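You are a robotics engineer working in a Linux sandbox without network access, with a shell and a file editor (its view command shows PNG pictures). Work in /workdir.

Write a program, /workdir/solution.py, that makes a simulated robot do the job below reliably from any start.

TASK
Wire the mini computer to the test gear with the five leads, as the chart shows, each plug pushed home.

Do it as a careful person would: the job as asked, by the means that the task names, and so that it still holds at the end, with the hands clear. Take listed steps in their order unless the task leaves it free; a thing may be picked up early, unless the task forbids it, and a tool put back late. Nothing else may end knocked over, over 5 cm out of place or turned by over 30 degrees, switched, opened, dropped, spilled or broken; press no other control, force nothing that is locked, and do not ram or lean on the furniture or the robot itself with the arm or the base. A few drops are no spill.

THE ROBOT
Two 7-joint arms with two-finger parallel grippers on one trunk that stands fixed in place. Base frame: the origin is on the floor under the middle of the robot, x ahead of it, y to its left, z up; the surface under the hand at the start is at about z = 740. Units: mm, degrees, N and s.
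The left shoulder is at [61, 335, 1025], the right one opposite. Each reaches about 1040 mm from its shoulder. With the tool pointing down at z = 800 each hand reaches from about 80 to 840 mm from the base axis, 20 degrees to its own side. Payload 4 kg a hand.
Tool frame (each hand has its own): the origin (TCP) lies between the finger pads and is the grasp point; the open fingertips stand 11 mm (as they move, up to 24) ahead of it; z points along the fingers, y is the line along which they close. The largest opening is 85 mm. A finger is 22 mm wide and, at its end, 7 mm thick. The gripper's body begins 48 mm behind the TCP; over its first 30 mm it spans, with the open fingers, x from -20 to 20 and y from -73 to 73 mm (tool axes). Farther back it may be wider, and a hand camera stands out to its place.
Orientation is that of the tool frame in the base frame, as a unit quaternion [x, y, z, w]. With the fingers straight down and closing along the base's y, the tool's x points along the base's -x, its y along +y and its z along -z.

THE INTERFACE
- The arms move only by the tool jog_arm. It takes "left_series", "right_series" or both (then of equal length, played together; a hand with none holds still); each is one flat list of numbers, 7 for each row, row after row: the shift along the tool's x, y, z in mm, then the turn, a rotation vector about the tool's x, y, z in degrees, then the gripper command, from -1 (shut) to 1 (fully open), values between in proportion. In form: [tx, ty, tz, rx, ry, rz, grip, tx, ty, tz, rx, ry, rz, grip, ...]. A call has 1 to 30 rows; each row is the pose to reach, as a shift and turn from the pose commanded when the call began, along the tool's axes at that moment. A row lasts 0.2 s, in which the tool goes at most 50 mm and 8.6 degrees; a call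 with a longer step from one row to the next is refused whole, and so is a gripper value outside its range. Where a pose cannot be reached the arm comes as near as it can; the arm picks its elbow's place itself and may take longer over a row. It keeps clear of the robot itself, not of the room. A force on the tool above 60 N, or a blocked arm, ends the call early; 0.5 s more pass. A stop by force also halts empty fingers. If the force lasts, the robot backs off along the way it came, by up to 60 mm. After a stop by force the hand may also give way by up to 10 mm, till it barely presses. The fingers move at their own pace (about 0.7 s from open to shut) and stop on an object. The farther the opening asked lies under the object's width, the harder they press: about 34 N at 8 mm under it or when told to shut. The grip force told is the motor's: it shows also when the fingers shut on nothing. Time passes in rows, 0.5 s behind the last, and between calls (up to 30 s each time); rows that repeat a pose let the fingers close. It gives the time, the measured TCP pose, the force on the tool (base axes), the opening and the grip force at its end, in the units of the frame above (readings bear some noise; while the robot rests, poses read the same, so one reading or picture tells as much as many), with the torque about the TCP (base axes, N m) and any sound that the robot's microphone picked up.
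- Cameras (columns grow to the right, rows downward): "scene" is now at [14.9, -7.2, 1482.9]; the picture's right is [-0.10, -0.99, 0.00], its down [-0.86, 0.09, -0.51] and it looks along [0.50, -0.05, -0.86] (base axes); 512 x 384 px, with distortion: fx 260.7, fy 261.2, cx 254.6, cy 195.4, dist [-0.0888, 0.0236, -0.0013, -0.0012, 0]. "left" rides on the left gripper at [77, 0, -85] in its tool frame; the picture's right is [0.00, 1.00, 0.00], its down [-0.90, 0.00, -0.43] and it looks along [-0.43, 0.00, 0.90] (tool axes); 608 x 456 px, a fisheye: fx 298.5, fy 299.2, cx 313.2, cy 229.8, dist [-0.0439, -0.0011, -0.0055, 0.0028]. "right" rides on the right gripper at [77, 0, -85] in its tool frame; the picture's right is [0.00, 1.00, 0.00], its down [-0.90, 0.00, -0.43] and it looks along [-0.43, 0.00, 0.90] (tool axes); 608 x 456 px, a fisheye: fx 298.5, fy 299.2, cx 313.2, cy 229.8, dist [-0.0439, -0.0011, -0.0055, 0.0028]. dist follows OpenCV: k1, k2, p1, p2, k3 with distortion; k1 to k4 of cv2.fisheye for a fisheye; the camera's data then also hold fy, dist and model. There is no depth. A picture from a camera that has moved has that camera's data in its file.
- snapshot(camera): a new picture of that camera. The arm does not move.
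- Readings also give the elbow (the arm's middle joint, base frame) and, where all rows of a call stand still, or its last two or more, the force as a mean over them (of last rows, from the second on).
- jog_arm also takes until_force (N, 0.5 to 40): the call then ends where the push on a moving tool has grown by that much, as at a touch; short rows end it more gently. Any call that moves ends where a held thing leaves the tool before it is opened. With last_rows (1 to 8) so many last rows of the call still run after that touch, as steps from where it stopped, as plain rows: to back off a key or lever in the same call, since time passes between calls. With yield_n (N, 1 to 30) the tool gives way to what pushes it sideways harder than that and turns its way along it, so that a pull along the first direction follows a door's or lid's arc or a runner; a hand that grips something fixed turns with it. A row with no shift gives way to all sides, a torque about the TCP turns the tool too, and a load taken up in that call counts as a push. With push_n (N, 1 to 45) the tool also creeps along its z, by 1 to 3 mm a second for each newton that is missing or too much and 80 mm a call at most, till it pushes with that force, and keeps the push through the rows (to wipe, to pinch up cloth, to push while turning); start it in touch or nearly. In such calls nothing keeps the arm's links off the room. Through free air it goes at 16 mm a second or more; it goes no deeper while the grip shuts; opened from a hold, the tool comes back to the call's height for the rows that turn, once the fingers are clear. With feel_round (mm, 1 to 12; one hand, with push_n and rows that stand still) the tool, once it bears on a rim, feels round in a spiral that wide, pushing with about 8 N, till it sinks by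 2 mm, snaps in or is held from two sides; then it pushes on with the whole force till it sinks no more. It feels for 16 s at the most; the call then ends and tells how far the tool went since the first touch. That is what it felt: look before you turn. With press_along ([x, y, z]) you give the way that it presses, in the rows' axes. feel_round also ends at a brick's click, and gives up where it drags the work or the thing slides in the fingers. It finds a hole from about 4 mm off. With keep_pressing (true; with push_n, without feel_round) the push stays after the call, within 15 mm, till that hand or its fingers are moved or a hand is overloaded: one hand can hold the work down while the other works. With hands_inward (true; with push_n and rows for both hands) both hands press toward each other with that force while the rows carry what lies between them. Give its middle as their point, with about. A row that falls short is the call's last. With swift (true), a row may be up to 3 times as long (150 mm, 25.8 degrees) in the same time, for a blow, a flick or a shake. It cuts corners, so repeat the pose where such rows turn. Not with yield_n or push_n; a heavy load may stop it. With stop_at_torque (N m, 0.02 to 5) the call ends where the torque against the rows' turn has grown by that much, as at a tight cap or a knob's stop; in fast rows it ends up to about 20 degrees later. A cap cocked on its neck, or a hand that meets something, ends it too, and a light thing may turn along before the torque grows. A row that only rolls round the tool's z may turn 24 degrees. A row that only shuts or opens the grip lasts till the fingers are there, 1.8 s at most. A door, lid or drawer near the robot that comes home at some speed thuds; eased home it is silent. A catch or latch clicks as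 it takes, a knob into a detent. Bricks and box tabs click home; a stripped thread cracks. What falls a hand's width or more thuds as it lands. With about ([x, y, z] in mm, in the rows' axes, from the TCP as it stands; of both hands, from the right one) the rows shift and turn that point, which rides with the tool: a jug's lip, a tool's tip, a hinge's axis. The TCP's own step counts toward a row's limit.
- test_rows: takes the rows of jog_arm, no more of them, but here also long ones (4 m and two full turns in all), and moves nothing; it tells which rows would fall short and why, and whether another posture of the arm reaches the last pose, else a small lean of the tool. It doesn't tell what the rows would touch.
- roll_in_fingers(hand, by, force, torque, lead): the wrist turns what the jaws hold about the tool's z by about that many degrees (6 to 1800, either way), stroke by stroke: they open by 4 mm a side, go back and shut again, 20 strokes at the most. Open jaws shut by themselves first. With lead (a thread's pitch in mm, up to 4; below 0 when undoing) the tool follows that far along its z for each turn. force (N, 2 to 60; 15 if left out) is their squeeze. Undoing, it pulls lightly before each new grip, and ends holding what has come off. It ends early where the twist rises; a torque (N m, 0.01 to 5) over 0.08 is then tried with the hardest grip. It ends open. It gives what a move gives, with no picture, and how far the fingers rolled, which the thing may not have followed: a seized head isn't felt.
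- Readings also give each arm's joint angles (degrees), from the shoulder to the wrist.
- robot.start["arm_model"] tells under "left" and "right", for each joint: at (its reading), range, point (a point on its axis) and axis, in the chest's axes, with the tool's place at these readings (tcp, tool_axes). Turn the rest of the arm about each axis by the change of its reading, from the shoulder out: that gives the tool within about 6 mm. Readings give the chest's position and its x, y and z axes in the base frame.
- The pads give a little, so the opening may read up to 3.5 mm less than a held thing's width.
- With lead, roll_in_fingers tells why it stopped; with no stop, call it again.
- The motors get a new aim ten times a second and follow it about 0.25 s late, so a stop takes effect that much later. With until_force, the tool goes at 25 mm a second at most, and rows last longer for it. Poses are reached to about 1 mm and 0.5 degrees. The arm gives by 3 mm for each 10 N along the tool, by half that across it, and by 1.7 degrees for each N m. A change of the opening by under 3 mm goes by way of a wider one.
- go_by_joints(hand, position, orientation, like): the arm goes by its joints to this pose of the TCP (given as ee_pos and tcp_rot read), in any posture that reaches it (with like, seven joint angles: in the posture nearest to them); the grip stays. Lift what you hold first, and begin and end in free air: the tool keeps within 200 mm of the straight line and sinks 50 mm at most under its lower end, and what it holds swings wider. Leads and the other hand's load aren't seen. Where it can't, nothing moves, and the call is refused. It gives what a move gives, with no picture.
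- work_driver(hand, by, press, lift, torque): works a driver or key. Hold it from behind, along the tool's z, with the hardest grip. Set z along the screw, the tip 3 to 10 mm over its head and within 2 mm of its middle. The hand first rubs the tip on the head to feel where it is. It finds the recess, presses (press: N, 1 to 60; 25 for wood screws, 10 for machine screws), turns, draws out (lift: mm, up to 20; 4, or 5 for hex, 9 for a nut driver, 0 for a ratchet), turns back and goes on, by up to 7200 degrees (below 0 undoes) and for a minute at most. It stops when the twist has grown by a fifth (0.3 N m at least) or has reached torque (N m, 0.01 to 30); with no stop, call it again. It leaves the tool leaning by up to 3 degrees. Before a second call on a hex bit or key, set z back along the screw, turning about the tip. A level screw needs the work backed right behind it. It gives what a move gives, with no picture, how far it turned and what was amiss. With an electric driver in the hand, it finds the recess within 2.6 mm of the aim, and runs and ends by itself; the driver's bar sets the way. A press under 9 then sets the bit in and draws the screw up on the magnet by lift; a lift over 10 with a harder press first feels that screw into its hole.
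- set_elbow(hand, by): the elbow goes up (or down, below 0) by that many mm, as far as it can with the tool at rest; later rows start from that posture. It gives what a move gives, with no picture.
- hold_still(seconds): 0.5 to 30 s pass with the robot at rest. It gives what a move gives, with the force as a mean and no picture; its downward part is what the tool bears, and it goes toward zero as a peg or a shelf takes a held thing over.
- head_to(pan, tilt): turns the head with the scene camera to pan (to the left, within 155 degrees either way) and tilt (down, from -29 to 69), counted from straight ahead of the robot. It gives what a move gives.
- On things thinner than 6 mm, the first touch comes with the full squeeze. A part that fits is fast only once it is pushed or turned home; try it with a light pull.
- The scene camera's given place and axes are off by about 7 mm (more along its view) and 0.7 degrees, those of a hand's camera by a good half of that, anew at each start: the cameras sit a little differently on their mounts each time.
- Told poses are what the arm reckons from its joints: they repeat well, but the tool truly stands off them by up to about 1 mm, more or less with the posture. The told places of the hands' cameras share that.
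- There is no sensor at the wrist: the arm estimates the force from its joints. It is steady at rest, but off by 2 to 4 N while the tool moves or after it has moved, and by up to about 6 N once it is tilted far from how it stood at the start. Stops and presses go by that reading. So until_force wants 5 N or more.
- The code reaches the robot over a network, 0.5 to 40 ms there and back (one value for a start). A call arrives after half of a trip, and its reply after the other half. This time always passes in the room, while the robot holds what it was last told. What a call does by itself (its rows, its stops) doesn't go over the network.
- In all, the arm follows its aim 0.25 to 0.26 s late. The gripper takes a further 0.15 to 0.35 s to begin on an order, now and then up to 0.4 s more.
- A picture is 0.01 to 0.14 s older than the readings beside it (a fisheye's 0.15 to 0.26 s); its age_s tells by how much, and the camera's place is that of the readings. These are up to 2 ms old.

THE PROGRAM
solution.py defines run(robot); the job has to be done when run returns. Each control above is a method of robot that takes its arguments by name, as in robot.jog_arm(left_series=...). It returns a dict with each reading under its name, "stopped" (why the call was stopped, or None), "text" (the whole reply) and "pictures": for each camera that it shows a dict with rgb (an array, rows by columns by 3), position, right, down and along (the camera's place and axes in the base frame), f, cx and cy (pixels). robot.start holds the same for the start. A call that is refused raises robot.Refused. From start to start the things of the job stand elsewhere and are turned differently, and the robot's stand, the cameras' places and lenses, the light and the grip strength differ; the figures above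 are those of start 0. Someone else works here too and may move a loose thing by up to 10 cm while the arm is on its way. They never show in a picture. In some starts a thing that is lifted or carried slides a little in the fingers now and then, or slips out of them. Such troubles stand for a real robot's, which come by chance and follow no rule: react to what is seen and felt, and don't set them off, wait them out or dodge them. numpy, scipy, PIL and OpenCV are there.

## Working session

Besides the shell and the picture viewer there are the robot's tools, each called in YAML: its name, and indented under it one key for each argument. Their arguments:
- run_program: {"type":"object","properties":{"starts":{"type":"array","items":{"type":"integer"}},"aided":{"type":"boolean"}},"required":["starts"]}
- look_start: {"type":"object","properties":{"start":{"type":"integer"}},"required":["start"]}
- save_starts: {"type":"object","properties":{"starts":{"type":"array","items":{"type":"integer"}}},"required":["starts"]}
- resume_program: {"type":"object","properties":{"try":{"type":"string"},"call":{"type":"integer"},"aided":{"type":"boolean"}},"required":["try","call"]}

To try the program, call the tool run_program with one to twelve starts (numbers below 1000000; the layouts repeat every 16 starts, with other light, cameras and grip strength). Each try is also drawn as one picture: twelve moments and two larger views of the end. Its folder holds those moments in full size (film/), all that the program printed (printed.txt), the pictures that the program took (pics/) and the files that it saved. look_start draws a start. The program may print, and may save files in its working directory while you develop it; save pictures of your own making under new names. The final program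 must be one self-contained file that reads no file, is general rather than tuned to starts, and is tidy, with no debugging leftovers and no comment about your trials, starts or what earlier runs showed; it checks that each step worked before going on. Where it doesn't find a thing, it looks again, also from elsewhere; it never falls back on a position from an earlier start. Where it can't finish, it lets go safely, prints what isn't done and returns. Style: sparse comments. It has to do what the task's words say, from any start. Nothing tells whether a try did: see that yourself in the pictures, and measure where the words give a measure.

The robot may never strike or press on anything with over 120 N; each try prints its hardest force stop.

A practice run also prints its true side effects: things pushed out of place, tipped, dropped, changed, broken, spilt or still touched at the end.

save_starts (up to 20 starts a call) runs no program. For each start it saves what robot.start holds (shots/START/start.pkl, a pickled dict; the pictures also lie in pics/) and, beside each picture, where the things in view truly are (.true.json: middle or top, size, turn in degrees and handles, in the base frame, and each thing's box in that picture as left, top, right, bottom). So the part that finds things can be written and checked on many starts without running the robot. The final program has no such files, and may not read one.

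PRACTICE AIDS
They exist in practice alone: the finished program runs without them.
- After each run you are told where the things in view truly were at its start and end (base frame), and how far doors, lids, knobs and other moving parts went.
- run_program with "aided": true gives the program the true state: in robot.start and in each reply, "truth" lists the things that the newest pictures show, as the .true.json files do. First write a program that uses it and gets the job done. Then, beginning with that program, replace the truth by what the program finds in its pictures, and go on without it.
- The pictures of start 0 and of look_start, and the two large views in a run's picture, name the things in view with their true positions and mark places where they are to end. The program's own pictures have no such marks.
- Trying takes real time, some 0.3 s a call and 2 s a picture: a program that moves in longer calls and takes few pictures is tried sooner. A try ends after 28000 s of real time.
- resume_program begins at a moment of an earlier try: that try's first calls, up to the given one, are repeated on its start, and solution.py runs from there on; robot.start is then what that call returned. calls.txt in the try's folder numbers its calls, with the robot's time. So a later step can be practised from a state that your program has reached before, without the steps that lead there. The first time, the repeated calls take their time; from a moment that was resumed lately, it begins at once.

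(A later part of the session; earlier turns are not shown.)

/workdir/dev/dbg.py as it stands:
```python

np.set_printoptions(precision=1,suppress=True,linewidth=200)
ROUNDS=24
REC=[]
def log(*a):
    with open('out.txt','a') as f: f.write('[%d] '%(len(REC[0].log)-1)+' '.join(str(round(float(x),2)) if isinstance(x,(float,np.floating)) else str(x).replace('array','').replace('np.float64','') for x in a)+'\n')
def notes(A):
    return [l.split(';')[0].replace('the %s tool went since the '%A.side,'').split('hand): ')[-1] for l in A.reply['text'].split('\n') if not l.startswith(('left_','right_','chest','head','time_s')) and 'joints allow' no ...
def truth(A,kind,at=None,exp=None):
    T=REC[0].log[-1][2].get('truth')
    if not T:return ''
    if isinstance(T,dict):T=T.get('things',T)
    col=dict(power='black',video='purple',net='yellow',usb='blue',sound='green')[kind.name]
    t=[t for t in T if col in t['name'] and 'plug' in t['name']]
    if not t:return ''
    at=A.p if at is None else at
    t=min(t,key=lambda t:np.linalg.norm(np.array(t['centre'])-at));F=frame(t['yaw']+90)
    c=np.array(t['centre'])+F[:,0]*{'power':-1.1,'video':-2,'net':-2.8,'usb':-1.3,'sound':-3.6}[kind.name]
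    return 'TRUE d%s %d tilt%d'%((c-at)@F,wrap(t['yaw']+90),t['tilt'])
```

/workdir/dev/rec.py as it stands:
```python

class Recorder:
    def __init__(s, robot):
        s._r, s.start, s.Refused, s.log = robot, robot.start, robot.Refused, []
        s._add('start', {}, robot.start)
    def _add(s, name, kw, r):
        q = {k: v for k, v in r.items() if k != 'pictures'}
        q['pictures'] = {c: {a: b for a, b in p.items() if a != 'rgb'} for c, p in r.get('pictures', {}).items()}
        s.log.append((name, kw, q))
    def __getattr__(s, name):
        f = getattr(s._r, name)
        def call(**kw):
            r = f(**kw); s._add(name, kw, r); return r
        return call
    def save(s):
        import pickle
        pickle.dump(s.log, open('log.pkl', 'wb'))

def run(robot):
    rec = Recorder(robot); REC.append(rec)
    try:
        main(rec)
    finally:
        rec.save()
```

View /workdir/view/a.png

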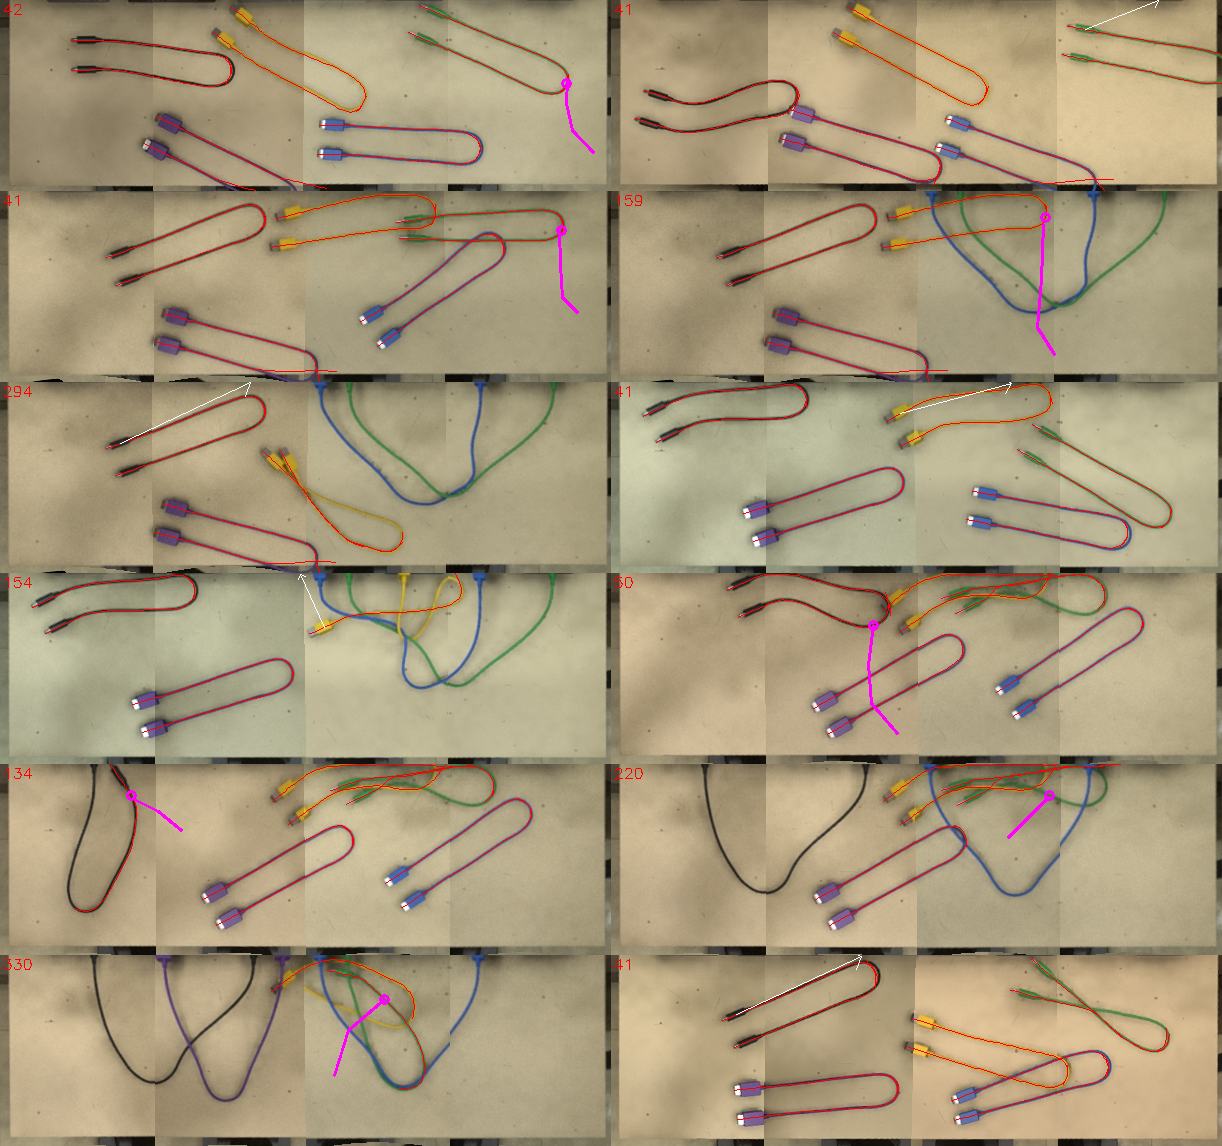

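```bash
cd /workdir; cat build.sh; wc -l dev/p*.py dev/dbg.py dev/rec.py; cat dev/p1_core.py dev/p2_arm.py dev/p3_calib.py
```

```text
#!/bin/bash
cd /workdir; cat dev/p[0-9]_*.py dev/dbg.py $1 dev/rec.py > solution.py; python3 -c "import ast;ast.parse(open('solution.py').read())"
  114 dev/p1_core.py
  114 dev/p2_arm.py
   62 dev/p3_calib.py
  215 dev/p4_plug.py
  129 dev/p5_row.py
  336 dev/p6_plan.py
  359 dev/p7_job.py
   19 dev/dbg.py
   24 dev/rec.py
 1372 total
"""Wire the mini computer to the test gear with five leads."""
from itertools import combinations, permutations, product

import cv2
import numpy as np
from scipy import ndimage
from scipy.optimize import least_squares
from scipy.spatial.transform import Rotation

TABLE = 740.0
UP = np.array([0.0, 0.0, 1.0])

# Nominal place and axes of a hand camera in the tool frame.
MOUNT = np.array([77.0, 0.0, -85.0]), np.array([[0, -0.90283, -0.43], [1, 0, 0], [0, -0.43, 0.90283]])


def turn(vector):
    return Rotation.from_rotvec(vector, degrees=True).as_matrix()


def turn_between(a, b):
    """Rotation vector (degrees, in a's axes) that takes frame a to frame b."""
    return Rotation.from_matrix(a.T @ b).as_rotvec(degrees=True)


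def frame(yaw, pitch=0.0, roll=0.0):
    """Axes of a plug: x to its nose, z up; pitch lifts the nose."""
    return turn([0, 0, yaw]) @ turn([0, -pitch, 0]) @ turn([roll, 0, 0])


def tool(yaw, tilt=0.0, roll=0.0):
    """Hand pointing down, its camera behind the heading; tilt leans the fingertips forward."""
    return frame(yaw, 0, roll) @ turn([0, -tilt, 0]) @ np.diag([-1.0, 1.0, -1.0])


def angles(R):
    """Yaw, tilt and roll of a hand."""
    yaw, roll, tilt = Rotation.from_matrix(R @ np.diag([-1.0, 1.0, -1.0])).as_euler('ZXY', degrees=True)
    return np.array([yaw, -tilt, roll])


def wrap(angle):
    return (angle + 180.0) % 360.0 - 180.0


def heading(v):
    return float(np.degrees(np.arctan2(v[1], v[0])))


def unit(v):
    return v / (np.linalg.norm(v, axis=-1, keepdims=True) + 1e-12)


def grid(corner, down, right, height, width, step):
    """Points of a flat raster in space."""
    rows, columns = np.mgrid[:int(height / step) + 1, :int(width / step) + 1] * step
    return np.array(corner, float) + rows[..., None] * np.array(down, float) + columns[..., None] * np.array(right, float)


def finger_reach(opening):
    """How far the fingertips stand ahead of the TCP."""
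    return np.sqrt(57.15 ** 2 - (opening / 2 - 5.5) ** 2) - 32.0


class Camera:
    def __init__(self, picture):
        self.rgb = picture['rgb']
        self.pos = np.array(picture['position'], float)
        u, _, vt = np.linalg.svd(np.array([picture['right'], picture['down'], picture['along']], float).T)
        self.R = u @ vt
        self.f = np.array([picture['f'], picture.get('fy', picture['f'])])
        self.c = np.array([picture['cx'], picture['cy']])
        self.k = np.array(picture['dist'], float)
        self.fisheye = picture['model'] == 'fisheye'

    def pixels(self, q):
        """Pixels of points given in the camera's own axes."""
        k = self.k
        if self.fisheye:
            r = np.hypot(q[..., 0], q[..., 1]) + 1e-9
            t = np.minimum(np.arctan2(r, q[..., 2]), 1.5)
            s = t * t
            return q[..., :2] * (t * (1 + s * (k[0] + s * (k[1] + s * (k[2] + s * k[3])))) / r)[..., None] * self.f + self.c
        z = np.maximum(q[..., 2], 1.0)
        x, y = q[..., 0] / z, q[..., 1] / z
        s = x * x + y * y
        g = 1 + s * (k[0] + s * (k[1] + s * k[4]))
        return np.stack([x * g + 2 * k[2] * x * y + k[3] * (s + 2 * x * x),
                         y * g + k[2] * (s + 2 * y * y) + 2 * k[3] * x * y], -1) * self.f + self.c

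    def project(self, points):
        return self.pixels((np.asarray(points, float) - self.pos) @ self.R)

    def shows(self, points):
        """Which points are inside a hand camera's picture and not behind the fingers."""
        q = (np.asarray(points, float) - self.pos) @ self.R
        px = self.pixels(q)
        inside = ((px > 3) & (px < np.array(self.rgb.shape[1::-1]) - 4)).all(-1) & (q[..., 2] > 0.55 * np.linalg.norm(q, axis=-1))
        p, R = self.hand
        eye, ray = (self.pos - p) @ R, q @ (self.R.T @ R)
        at = eye + ray * ((eye[0] - 11) / np.maximum(-ray[..., :1], 1e-3))
        side = np.abs(at[..., 1]) - self.opening / 2
        return inside & ((at[..., 2] > finger_reach(self.opening) + 2 - 0.7 * np.maximum(side - 20, 0)) | ((side < 1) & (at[..., 2] > -12)))

    def on_table(self, points):
        """Which points have the free table behind them."""
        ray = np.asarray(points, float) - self.pos
        return self.table(self.pos + ray * ((TABLE - self.pos[2]) / ray[..., 2:]))

    def sample(self, points, image=None):
        """Picture values at a 2-D grid of points in space."""
        px = self.project(points).astype(np.float32)
        image = self.rgb if image is None else image
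        return cv2.remap(image, px[..., 0], px[..., 1], cv2.INTER_LINEAR)


def between(poses, turning, step, angle):
    """Poses (position, axes) in short steps along a way; turning is the side to which the wrist has room."""
    stops = [np.r_[p, angles(R)] for p, R in poses]
    for stop in stops:
        stop[3] = wrap(stop[3] - 90 * turning) + 90 * turning
    out = []
    for a, b in zip(stops, stops[1:]):
        n = max(1, int(np.ceil(max(np.linalg.norm((b - a)[:3]) / step, np.linalg.norm((b - a)[3:]) / angle))))
        out += [a + (b - a) * k / n for k in range(1, n + 1)]
    return [(v[:3], tool(*v[3:])) for v in out]


class Arm:
    """One arm: readings, moves in the base frame, and pictures with the camera's mount corrected."""

    PLAIN = [-20, 35, -60, 110, 50, 60, 90]
    FLIPPED = [-20, 35, -60, 110, -130, -60, -40]

    def __init__(self, robot, side):
        self.robot, self.side = robot, side
        self.sign = 1 if side == 'left' else -1
        self.shoulder = np.array([61.0, 335 * self.sign, 1025])
        self.mount, self.bias, self.turning, self.popped = MOUNT, np.zeros(3), 1, False
        self.read(robot.start)
        told = self.R.T @ (robot.start['pictures'][side]['position'] - self.p)
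        self.told_mount = np.array([76.8, 0.0, told[2]])
        self.opening = 85.0

    def read(self, reply):
        self.reply = reply
        self.p = np.array(reply[self.side + '_ee_pos']) + self.bias
        self.R = Rotation.from_quat(reply[self.side + '_tcp_rot']).as_matrix()
        self.q = np.array(reply[self.side + '_joint angles'])
        self.force = np.array(reply[self.side + '_wrist_force'])
        self.width = reply[self.side + '_width']
        self.popped |= self.heard('pop')

    def heard(self, *sounds):
        return any(s in line for line in self.reply.get('text', '').split('\n') if line.startswith('heard') for s in sounds)

    def holds(self, kind):
        return abs(self.width - kind.width) < 1.5

    def reaches(self, poses):
        return all(262 < np.linalg.norm(p - 309.5 * R[:, 2] - self.shoulder) < 700 for p, R in poses)

    def jog(self, steps, opening=None, **options):
        """Play steps (shift in base axes, turn in tool axes), all counted from the present pose."""
        self.opening = self.opening if opening is None else opening
        grip = float(np.clip(self.opening / 42.5 - 1, -1, 1))
        rows = [float(v) for shift, rot in steps for v in (*(self.R.T @ shift), *rot, grip)]
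        self.read(self.robot.jog_arm(**{self.side + '_series': rows}, **options))
        return not self.reply['stopped'] and 'out of reach' not in self.reply['text']

    def move(self, *poses, opening=None, step=42.0, angle=7.5, settle=0, **options):
        """Go through poses in straight lines. False if stopped or short."""
        todo = between([(self.p, self.R), *poses], self.turning, step, angle)
        todo += todo[-1:] * settle
        while todo:
            n = 1
            while n < min(len(todo), 30) and np.linalg.norm(turn_between(self.R, todo[n][1])) < 150:
                n += 1
            if not self.jog([(p - self.p, turn_between(self.R, R)) for p, R in todo[:n]], opening, **options):
                return False
            todo = todo[n:]
        return True

    def shift(self, by, opening=None, step=20.0, settle=0, **options):
        by = np.array(by, float)
        n = int(np.clip(np.ceil(np.linalg.norm(by) / step), 1, 30 - settle))
        return self.jog([(by * min(k, n) / n, (0, 0, 0)) for k in range(1, n + settle + 1)], opening, **options)

    def set_opening(self, opening):
        return self.shift([0, 0, 0], opening=opening)

    def stay(self, **options):
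        return self.shift([0, 0, 0], settle=2, **options)

    def in_posture(self, turning):
        flipped = turning != self.sign
        return (self.q[5] < 0) == flipped and self.q[1] > 5 and self.q[2] < 0 and abs(self.q[4] + 40) < 175 and abs(self.q[6]) < 165

    def take_posture(self, turning):
        """Put the wrist so that it has room to turn to the left (1) or right (-1). Starts in free air."""
        like = self.PLAIN if turning == self.sign else self.FLIPPED
        for x, y, z, tilt in ((420, 330, 1100, 10), (400, 430, 1080, 25), (380, 400, 1120, 0), (450, 520, 1120, 45), (420, 330, 1100, 10)):
            if self.in_posture(turning):
                break
            p, R = np.array([x, y * self.sign, z], float), tool(0, tilt)
            self.move((p, R))
            try:
                self.read(self.robot.go_by_joints(hand=self.side, position=[float(v) for v in p], like=like,
                                                  orientation=Rotation.from_matrix(R).as_quat().tolist()))
            except self.robot.Refused as refusal:
                log('refused', self.side, tilt, self.q, refusal)
        self.turning = self.sign if self.q[5] > 0 else -self.sign
        return self.turning == turning

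    def look(self):
        camera = Camera(self.robot.snapshot(camera=self.side)['pictures'][self.side])
        # The picture's pose is steadier than the tool's reading, so the latter is tied to it.
        R = camera.R @ MOUNT[1].T
        p = camera.pos - R @ self.told_mount
        self.bias = self.bias + 0.5 * (p - self.p)
        camera.hand = self.p, self.R = p, R
        camera.opening = float(np.clip(self.width, 0, 85))
        return self.correct(camera)

    def correct(self, camera):
        p, R = camera.hand
        camera.pos, camera.R = p + R @ self.mount[0], R @ self.mount[1]
        return camera


# Straight stretches of the open gripper's outline on one side, as a hand camera sees it (tool frame).
OUTLINE = np.array([
    [9.69, -49.86, 10.80, 9.48, -44.34, 11.00], [4.26, -42.46, 12.51, -7.66, -42.52, 12.50],
    [-10.99, -42.53, 3.36, -11.00, -42.54, -24.59], [6.59, -56.06, -22.93, 6.62, -55.97, -3.08],
    [6.76, -64.80, -30.82, 6.77, -59.75, -28.81], [11.52, -70.61, -64.63, 11.64, -72.95, -45.70],
    [16.28, -32.57, -43.62, 16.59, -22.27, -55.70], [16.47, -29.99, -64.91, 16.52, -36.98, -56.69],
    [9.49, -14.78, -46.49, 9.70, -8.51, -46.60]]).reshape(-1, 2, 3)


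def lookup(image, px):
    px = px.astype(np.float32)
    return cv2.remap(image, px[..., 0], px[..., 1], cv2.INTER_CUBIC, borderMode=cv2.BORDER_REPLICATE)


def profiles(image, px, normals, reach):
    """Picture values along the normals through px, every quarter pixel."""
    s = np.arange(-reach - 1, reach + 1.01, 0.25)
    side = normals[:, ::-1] * [-1, 1]
    return s, sum(lookup(image, (px + w * side)[:, None] + normals[:, None] * s[None, :, None]) for w in (-1, 0, 1)) / 3


def peaks(s, slope):
    """Place and height of each row's highest slope."""
    k = np.argmax(slope[:, 4:-4], 1) + 4
    a, b, c = (slope[np.arange(len(k)), k + i] for i in (-1, 0, 1))
    return s[k] + 0.25 * np.clip((a - c) / (2 * (a - 2 * b + c) - 1e-9), -1, 1), b


def fit_mount(cameras):
    """The true mount of a hand camera, from the open fingers in its pictures; None if they don't fit."""
    camera = cameras[0]
    greys = [c.rgb.astype(np.float32).mean(2) for c in cameras]
    ends = np.concatenate([OUTLINE, OUTLINE[:, ::-1] * [1, -1, 1]])
    t = np.linspace(0, 1, 8)[None, :, None]
    points = (ends[:, :1] * (1 - t) + ends[:, 1:] * t).reshape(-1, 3)
    along = np.repeat(unit(ends[:, 1] - ends[:, 0]), 8, 0)

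    def seen(x, p=points):
        return camera.pixels((p - MOUNT[0] - x[:3]) @ (MOUNT[1] @ turn(x[3:6])))

    normals = unit(seen(np.zeros(6), points + 0.1 * along) - seen(np.zeros(6)))[:, ::-1] * [1, -1]
    smooth = cv2.GaussianBlur(np.log(np.max(greys, 0) + 20), (0, 0), 2)
    shifts = np.stack(np.meshgrid(*[np.arange(-14.0, 14.1)] * 3), -1).reshape(-1, 3)
    px = camera.pixels((points - MOUNT[0] - shifts[:, None]) @ MOUNT[1])
    slope = lookup(cv2.Sobel(smooth, -1, 1, 0), px) * normals[:, 0] + lookup(cv2.Sobel(smooth, -1, 0, 1), px) * normals[:, 1]
    x = np.r_[shifts[np.argmax(slope.sum(1))], 0, 0, 0, 0]
    for reach in (5, 3, 2):
        px, index, edges = seen(x), [], []
        for grey in greys:
            s, values = profiles(grey, px, normals, reach)
            offset, height = peaks(s, 4 * ndimage.gaussian_filter1d(values, 3, order=1, mode='nearest'))
            index.append(np.flatnonzero(height > 8))
            edges.append((px + normals * offset[:, None])[index[-1]])
        index, edges = np.concatenate(index), np.concatenate(edges)
        if len(index) < 60:
            return None
        fit = least_squares(lambda x: np.r_[((seen(x)[index] - edges) * normals[index]).sum(1) + x[6], 0.2 * x[3:6]],
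                            x, loss='cauchy', f_scale=0.25)
        x = fit.x
    return (MOUNT[0] + x[:3], MOUNT[1] @ turn(x[3:6])) if np.median(np.abs(fit.fun)) < 0.35 else None
```

```bash
cd /workdir; cat dev/p4_plug.py dev/p5_row.py
```

```text
def prism(x0, x1, size0, size1, round_):
    """Corners of a solid between two cross-sections (width, height) along x."""
    a = np.radians(np.arange(0, 360, 22.5))
    ring = np.c_[np.cos(a), np.sin(a)] if round_ else np.array([[1, 1], [1, -1], [-1, -1], [-1, 1.0]])
    return np.concatenate([np.c_[np.full(len(ring), x), ring * size / 2] for x, size in ((x0, size0), (x1, size1))])


class Kind:
    """A lead and the shape of its plugs; a plug's origin is the middle of its body."""

    def __init__(self, name, length, width, height, nose, hole, hue):
        self.name, self.length, self.width, self.height, self.nose, self.hole, self.hue = name, length, width, height, nose, hole, hue
        self.round = width == height
        self.body = prism(-length / 2, length / 2, (width, height), (width, height), self.round)
        self.sleeve = prism(-length / 2, -length / 2 - 9, 7.0, 4.6, True)
        self.tip = np.array([length / 2 + nose, 0, 0])
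        self.tail = np.array([-length / 2 - 9, 0, 0])
        self.grip = length / 2 - 17


# hue: log(red / green) and log(blue / green) of the sheath, with the table's colour taken as neutral.
KINDS = POWER, VIDEO, NET, USB, SOUND = (
    Kind('power', 28, 11, 11, 9, (6.3, 6.3), None),
    Kind('video', 30, 21, 11, 9, (15.3, 5.5), (0.17, 0.66)),
    Kind('net', 23, 15, 13, 12, (12.8, 8.8), (0.09, -1.0)),
    Kind('usb', 27, 17, 9, 10, (13.2, 5.6), (-0.38, 0.65)),
    Kind('sound', 26, 10, 10, 14, (4.5, 4.5), (-0.65, -0.33)))


def colour_maps(camera, table_points):
    """For each lead, how much each pixel looks like it (0 to 1)."""
    shown = camera.shows(table_points)
    table = np.median(camera.sample(table_points)[shown], 0) if shown.sum() > 20 else np.array([166.0, 153, 120])
    n = cv2.GaussianBlur((camera.rgb / table).astype(np.float32), (0, 0), 0.6)
    logs = np.log(n + 0.05)
    grey = np.array([-0.03, 0.08], np.float32)
    hue = np.stack([logs[..., 0] - logs[..., 1], logs[..., 2] - logs[..., 1]], -1) - grey
    maps = {}
    for kind in KINDS[1:]:
        own = (kind.hue - grey).astype(np.float32)
        maps[kind] = np.clip(hue @ own / (own @ own), 0, 1) * np.clip((unit(hue) @ unit(own) - 0.88) / 0.07, 0, 1)
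    bright = n.max(-1)
    ground = np.clip(cv2.blur(cv2.morphologyEx(bright, cv2.MORPH_CLOSE, np.ones((41, 41))), (15, 15)), 0.5, 1.4)
    maps[POWER] = np.clip((0.8 - bright / ground) / 0.55, 0, 1) * np.clip(1.8 - 3 * np.max(list(maps.values()), 0), 0, 1)
    return maps


def contour(camera, corners, p, R, spacing=2.0):
    """Points (plug frame) on the outline of a convex solid, their outward normals in the picture, and the outline."""
    px = camera.project(p + corners @ R.T)
    first = cv2.convexHull(px.astype(np.float32), returnPoints=False)[:, 0]
    second = np.roll(first, -1)
    edge = px[second] - px[first]
    normal = unit(edge)[:, ::-1] * [1, -1]
    normal *= np.sign(((px[first] - px.mean(0)) * normal).sum(1))[:, None]
    ends = np.cumsum(np.linalg.norm(edge, axis=1))
    count = int(np.clip(ends[-1] * np.linalg.norm(p - camera.pos) / camera.f[0] / spacing, 8, 80))
    at = np.interp((np.arange(count) + 0.5) / count * ends[-1], np.r_[0, ends], np.arange(len(ends) + 1))
    k, t = at.astype(int), (at % 1)[:, None]
    return corners[first[k]] * (1 - t) + corners[second[k]] * t, normal[k], (px[first], normal)


def beyond(px, outline):
    """How far pixels lie outside a convex outline."""
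    corners, normals = outline
    return (px @ normals.T - (corners * normals).sum(1)).max(-1)


class Plug:
    def __init__(self, kind, p, R):
        self.kind, self.p, self.R, self.score = kind, np.array(p, float), R, 0.0

    def at(self, points):
        return self.p + np.asarray(points, float) @ self.R.T

    @property
    def yaw(self):
        return heading(self.R[:, 0])

    def moved(self, x):
        return Plug(self.kind, self.at(x[:3]), self.R @ turn(x[3:6]))

    def outline(self, camera):
        """Outline points of body and sleeve (plug frame), their pixels and their normals."""
        body, body_normals, body_hull = contour(camera, self.kind.body, self.p, self.R)
        sleeve, sleeve_normals, sleeve_hull = contour(camera, self.kind.sleeve, self.p, self.R)
        points, normals = np.r_[body, sleeve], np.r_[body_normals, sleeve_normals]
        px = camera.project(self.at(points))
        keep = np.r_[beyond(px[:len(body)], sleeve_hull) > 0.8,
                     (beyond(px[len(body):], body_hull) > 1) & (sleeve[:, 0] > self.kind.tail[0] + 0.5)]
        keep &= camera.shows(self.at(points)) & (self.kind is not POWER or self.p[2] > TABLE + 20 or camera.on_table(self.at(points)))
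        return points[keep], px[keep], normals[keep]

    def match(self, camera, depth=1.6):
        """How well the picture shows this plug here, from 0 to 1; None if too little of it is in view."""
        points, px, normals = self.outline(camera)
        if len(points) < 16:
            return None
        image = camera.maps[self.kind]
        reach = max(1.5, depth * camera.f[0] / np.linalg.norm(self.p - camera.pos))
        inner, outer = lookup(image, np.stack([px - reach * normals, px + reach * normals]))
        half = self.kind.length / 2
        axis = np.array([[x, 0, 0] for x in (-half - 11, -half - 7, -half - 3, -half / 2, 0, half / 2)])
        filled = lookup(image, camera.project(self.at(axis))[None])[0]
        return float(np.mean(np.clip(inner - outer, 0, 1)) * min(1.0, 0.3 + min(filled[:3].mean(), filled[3:].mean())))

    def fit(self, cameras, spread, reaches=(4.0, 2.5, 1.5)):
        """The plug moved onto its edges in the pictures; spread is how far each of the six moves may go."""
        x, spread = np.zeros(6), np.array(spread, float)
        for reach in reaches:
            found = []
            for camera in cameras:
                points, px, normals = self.moved(x).outline(camera)
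                if len(points) < 12:
                    continue
                scale = camera.f[0] / np.linalg.norm(self.p - camera.pos)
                s, values = profiles(camera.maps[self.kind], px, normals, max(2, round(reach * scale)))
                slope = -4 * ndimage.gaussian_filter1d(values, 3, order=1, mode='nearest')
                offset, height = peaks(s, slope * np.exp(-(s / s[-1]) ** 2 / 2))
                k = height > 0.07
                found.append((camera, points[k], (px + normals * offset[:, None])[k], normals[k]))
            if sum(len(f[1]) for f in found) < 12:
                break

            def misses(x):
                plug = self.moved(x)
                return np.concatenate([((c.project(plug.at(points)) - edges) * normals).sum(1) for c, points, edges, normals in found])
            for _ in range(3):
                r = misses(x)
                J = np.array([misses(x + d) - r for d in 0.05 * np.eye(6)]).T / 0.05
                w = 1 / (1 + (r / (0.5 * reach)) ** 2)
                x = x - np.linalg.solve(J.T @ (J * w[:, None]) + np.diag(spread ** -2), J.T @ (w * r) + x / spread ** 2)
        plug = self.moved(x)
        plug.score = max([m for m in (plug.match(c) for c in cameras) if m is not None], default=0.0)
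        return plug


def lying(kind, xy, yaw, roll=0.0):
    return Plug(kind, [xy[0], xy[1], TABLE + (kind.width if roll else kind.height) / 2], frame(yaw, 0, roll))


FLAT = (10, 10, 0.2, 0.5, 0.5, 15)


def guess_plug(kind, image, grid, seed):
    """The two likeliest ways, heading opposite, for a plug to lie near a cell of a top view."""
    half, side = kind.length / 2, kind.width / 2
    zones = [(1.0, [(x, y) for x in np.linspace(2 - half, half - 2, 5) for y in (2 - side, 0, side - 2)]),
             (-0.6, [(x, y) for x in np.linspace(-half - 8, half, 6) for y in (-side - 4, side + 4)]),
             (-0.6, [(half + x, y) for x in (4, 7, 11) for y in (-2, 2)]),
             (-0.3, [(-half - 6, y) for y in (-6.5, 6.5)]),
             (0.6, [(-half - x, 0) for x in (3, 6, 9, 13)])]
    points = np.array([complex(*p) for _, zone in zones for p in zone])
    weights = np.array([w / len(zone) for w, zone in zones for _ in zone])
    yaws = np.arange(0.0, 360, 10)
    shifts = np.array([complex(x, y) for x in (-9, -6, -3, 0, 3, 6, 9) for y in (-2, 0, 2)])
    centres = complex(*grid[seed][:2]) + np.exp(1j * np.radians(yaws))[:, None] * shifts
    at = (centres[..., None] + np.exp(1j * np.radians(yaws))[:, None, None] * points).reshape(-1, len(points))
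    origin, down, right = (complex(*v[:2]) for v in (grid[0, 0], grid[1, 0] - grid[0, 0], grid[0, 1] - grid[0, 0]))
    scores = (lookup(image, np.stack([((at - origin) / right).real, ((at - origin) / down).real], -1)) @ weights).reshape(centres.shape)
    best = np.argmax(scores.max(1))
    other = np.argmax(np.where(np.abs(wrap(yaws - yaws[best])) > 100, scores.max(1), -9))
    spots = [(centres[k, np.argmax(scores[k])], yaws[k]) for k in (best, other) if scores[k].max() > 0.5]
    return [lying(kind, (c.real, c.imag), yaw) for c, yaw in spots]


def follow(plug, cameras, steps):
    """Points, 5 mm apart, along the cable behind a lying plug, and how clearly the pictures show it."""
    bends = np.radians([-15, -7, -3, 0, 3, 7, 15])
    paths = np.r_[plug.at(plug.kind.tail)[:2], TABLE + 2][None, None]
    ways, scores = np.radians([plug.yaw + 180]), np.zeros(1)
    wide = [cv2.dilate(c.maps[plug.kind], np.ones((7, 7))) for c in cameras]
    for _ in range(steps):
        ways = ways[:, None] + bends
        ends = paths[:, -1:] + 5 * np.stack([np.cos(ways), np.sin(ways), 0 * ways], -1)
        seen = np.max([c.sample(ends, c.maps[plug.kind]) * c.shows(ends) for c in cameras], 0)
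        agreed = np.min([np.maximum(c.sample(ends, image), ~c.shows(ends)) for c, image in zip(cameras, wide)], 0)
        seen *= 0.5 + np.minimum(agreed, 0.5)
        scores = (scores[:, None] + np.where(cameras[0].table(ends), np.minimum(seen, 0.7), 0.2) - 5 * bends ** 2).ravel()
        ends, ways, order = ends.reshape(-1, 3), ways.ravel(), np.argsort(-scores)
        keys = np.round(np.c_[ends[order, :2] / 1.5, ways[order] / 0.08])
        keep = order[np.sort(np.unique(keys, axis=0, return_index=True)[1])[:200]]
        paths, ways, scores = np.concatenate([paths[keep // len(bends)], ends[keep, None]], 1), ways[keep], scores[keep]
    return paths[0], scores[0] / steps


def find_plugs(kind, cameras, grid):
    """Plugs of a kind that lie on the part of the table under a grid of 1.5 mm, best first."""
    grid = grid + UP * kind.height / 2
    found = []
    for camera in cameras:
        image = camera.sample(grid, camera.maps[kind]) * (camera.shows(grid) & camera.table(grid))
        if kind is POWER:
            image *= camera.on_table(grid)
        thick = cv2.GaussianBlur(image, (0, 0), 2)
        seeds = np.argwhere((thick > 0.55) & (thick == cv2.dilate(thick, np.ones((13, 13)))))
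        for seed in sorted(map(tuple, seeds), key=lambda s: -thick[s])[:8]:
            if any(np.linalg.norm(plug.p - grid[seed]) < 9 and plug.score > 0.55 for plug in found):
                continue
            for guess in guess_plug(kind, image, grid, seed):
                views = sorted(cameras, key=lambda c: np.linalg.norm(c.pos - guess.p) + 1000 * (guess.match(c) is None))[:2]
                found.append(guess.fit(views, FLAT))
                found[-1].score *= np.clip(0.25 + 1.7 * follow(found[-1], views, 8)[1], 0.4, 1)
    plugs = []
    for plug in sorted(found, key=lambda plug: -plug.score):
        if plug.score > 0.25 and not any(overlap(plug, other) for other in plugs):
            plugs.append(plug)
    return plugs


def overlap(a, b):
    along, across, _ = np.abs((a.p - b.p) @ b.R)
    return along < b.kind.length * 0.8 and across < b.kind.height * 0.8


# The gear stands in a row. Row frame: origin under the middle of the computer's face, x into it, y to the left.
# Boxes as (y from, y to, height): supply, screen, computer, switch, drive, speaker.
BOXES = ((286, 384, 76), (127, 263, 152), (-98, 98, 64), (-216, -124, 64), (-309, -241, 68), (-411, -333, 127))
SOCKET_HEIGHT = 38.0
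LEAD_LENGTH = 430.0


class Socket:
    """places: where to search along the row. Of two like sockets, the chart's one has the shorter label."""

    def __init__(self, name, kind, places, dark_face=False):
        self.name, self.kind, self.places, self.dark_face = name, kind, places, dark_face
        self.p, self.plugged, self.misses = None, False, 0


def chart():
    return [Socket('computer POWER', POWER, [76]), Socket('computer VIDEO', VIDEO, [38]), Socket('computer NET', NET, [0]),
            Socket('computer USB', USB, [-38]), Socket('computer SOUND', SOUND, [-76]),
            Socket('bench supply MINI', POWER, [313, 357]), Socket('test screen VIDEO', VIDEO, [195], True),
            Socket('network switch TEST', NET, [-149, -191], True), Socket('backup drive USB', USB, [-275]),
            Socket('test speaker INPUT', SOUND, [-372], True)]


def socket_pattern(socket, step):
    """A dark hole on a light face, or a bright rim on a dark one."""
    w, h = np.array(socket.kind.hole) / 2
    y, z = np.meshgrid(*[np.arange(-round((r + 3) / step), round((r + 3) / step) + 1) * step for r in (w, h)])
    out = np.hypot(y, z) - w if socket.kind.round else np.maximum(np.abs(y) - w, np.abs(z) - h)
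    pattern = np.exp(-((out - 0.4) / 0.75) ** 2) - 0.15 * (out < 0) if socket.dark_face else np.tanh(out / 0.7)
    return pattern.astype(np.float32)


def face_view(camera, points):
    grey = camera.sample(points, np.log(camera.rgb.astype(np.float32).mean(2) + 8))
    return grey, camera.shows(points)


def socket_scores(socket, grey, shown, step):
    pattern = socket_pattern(socket, step)
    scores = cv2.matchTemplate(grey, pattern, cv2.TM_CCOEFF_NORMED)
    scores = np.pad(scores, [(n // 2, n // 2) for n in pattern.shape])
    return scores * cv2.erode(shown.astype(np.uint8), np.ones(pattern.shape))


def label_width(grey, row, column, step):
    """Width of the light lettering above a socket, in mm."""
    band = grey[row - round(20 / step):row - round(13 / step), max(0, column - round(21 / step)):column + round(21 / step)]
    band = cv2.morphologyEx(band, cv2.MORPH_TOPHAT, np.ones((7, 7))).max(0)
    ink = np.flatnonzero(band > 0.45 * np.percentile(band, 80))
    return (ink[-1] - ink[0]) * step


class Row:
    def __init__(self, x, y):
        self.origin, self.R = np.array([x, y, TABLE]), np.eye(3)
        self.sockets = chart()

    def at(self, points):
        return self.origin + np.asarray(points, float) @ self.R.T

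    def local(self, points):
        return (np.asarray(points, float) - self.origin) @ self.R

    @property
    def yaw(self):
        return heading(self.R[:, 0])

    def table(self, points):
        """Which points lie over the free table in front of the row."""
        x, y, _ = np.moveaxis(self.local(points), -1, 0)
        return (x < -2) & (x > -268) & (y > -452) & (y < 432)

    def top_grid(self, step):
        return self.at(grid([0, 450, 0], [-1, 0, 0], [0, -1, 0], 285, 915, step))

    def find_computer(self, camera):
        """Move the origin onto the computer's five sockets. True if they are in the picture."""
        step, best = 0.5, (0, None)
        for x in np.arange(-50.0, 51, 1.0):
            points = self.at(grid([x, 150, SOCKET_HEIGHT + 9], [0, 0, -1], [0, -1, 0], 18, 300, step))
            view = face_view(camera, points)
            total = sum(np.roll(cv2.dilate(socket_scores(s, *view, step), np.ones((1, 3)))[18], round(s.places[0] / step))
                        for s in self.sockets[:5]) / 5
            best = max(best, (total.max(), points[18, np.argmax(total)]), key=lambda b: b[0])
        log('computer', *best)
        if best[0] < 0.55:
            return False
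        self.origin = best[1] - UP * SOCKET_HEIGHT
        found = [self.spot(s, s.places[0], camera) for s in self.sockets[:5]]
        self.origin += np.median([p - self.at([0, s.places[0], SOCKET_HEIGHT]) for s, (_, p, _) in zip(self.sockets, found)], 0)
        for socket in self.sockets[:5]:
            socket.p = self.at([0, socket.places[0], SOCKET_HEIGHT])
        return True

    def spot(self, socket, place, camera):
        """How well a picture shows such a socket near a place, where, and how wide its label is (0 if hidden)."""
        step = 0.4
        points = self.at(grid([0, place + 32, SOCKET_HEIGHT + 28], [0, 0, -1], [0, -1, 0], 42, 64, step))
        grey, shown = face_view(camera, points)
        scores = socket_scores(socket, grey, shown, step)[55:86, 60:101]
        row, column = np.array(np.unravel_index(np.argmax(scores), scores.shape)) + [55, 60]
        ray = points[row, column] - camera.pos
        label = label_width(grey, row, column, step) * shown[row - 50, column - 40:column + 40].all()
        log(' socket', socket.name, scores.max(), self.local(points[row, column]) - [0, place, 38], label)
        return scores.max(), camera.pos + ray * (TABLE + SOCKET_HEIGHT - camera.pos[2]) / ray[2], label

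    def find_socket(self, socket, camera, least):
        """Set the socket's place if this picture shows it at least that clearly."""
        found = sorted((self.spot(socket, place, camera) for place in socket.places), key=lambda f: f[2])
        if min(f[0] for f in found) > least and (len(found) == 1 or 18 < found[0][2] < found[1][2] - 2.5 < 35):
            socket.p = found[0][1]


def guess_row(scene):
    """Rough place of the row from the blue network switch in a scene picture; None if it isn't there."""
    points = grid([850, 650, TABLE + 50], [-1, 0, 0], [0, -1, 0], 550, 1200, 2.0)
    top = scene.sample(points).astype(np.float32)
    blue = ((top[..., 2] > 1.35 * top[..., 0]) & (top[..., 2] > 1.15 * top[..., 1])).astype(np.uint8)
    blue = cv2.morphologyEx(cv2.morphologyEx(blue, cv2.MORPH_CLOSE, np.ones((3, 3))), cv2.MORPH_OPEN, np.ones((15, 15)))
    _, _, stats, middles = cv2.connectedComponentsWithStats(blue)
    sized = [k for k in range(1, len(stats)) if 35 < stats[k, cv2.CC_STAT_WIDTH] < 62 and stats[k, cv2.CC_STAT_AREA] > 1000]
    log('blue', stats[1:].tolist())
    if not sized:
        return None
    column, row = middles[max(sized, key=lambda k: stats[k, cv2.CC_STAT_AREA])]
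    x, y, _ = points[round(row), round(column)]
    return Row(x - 54, y + 168)
```

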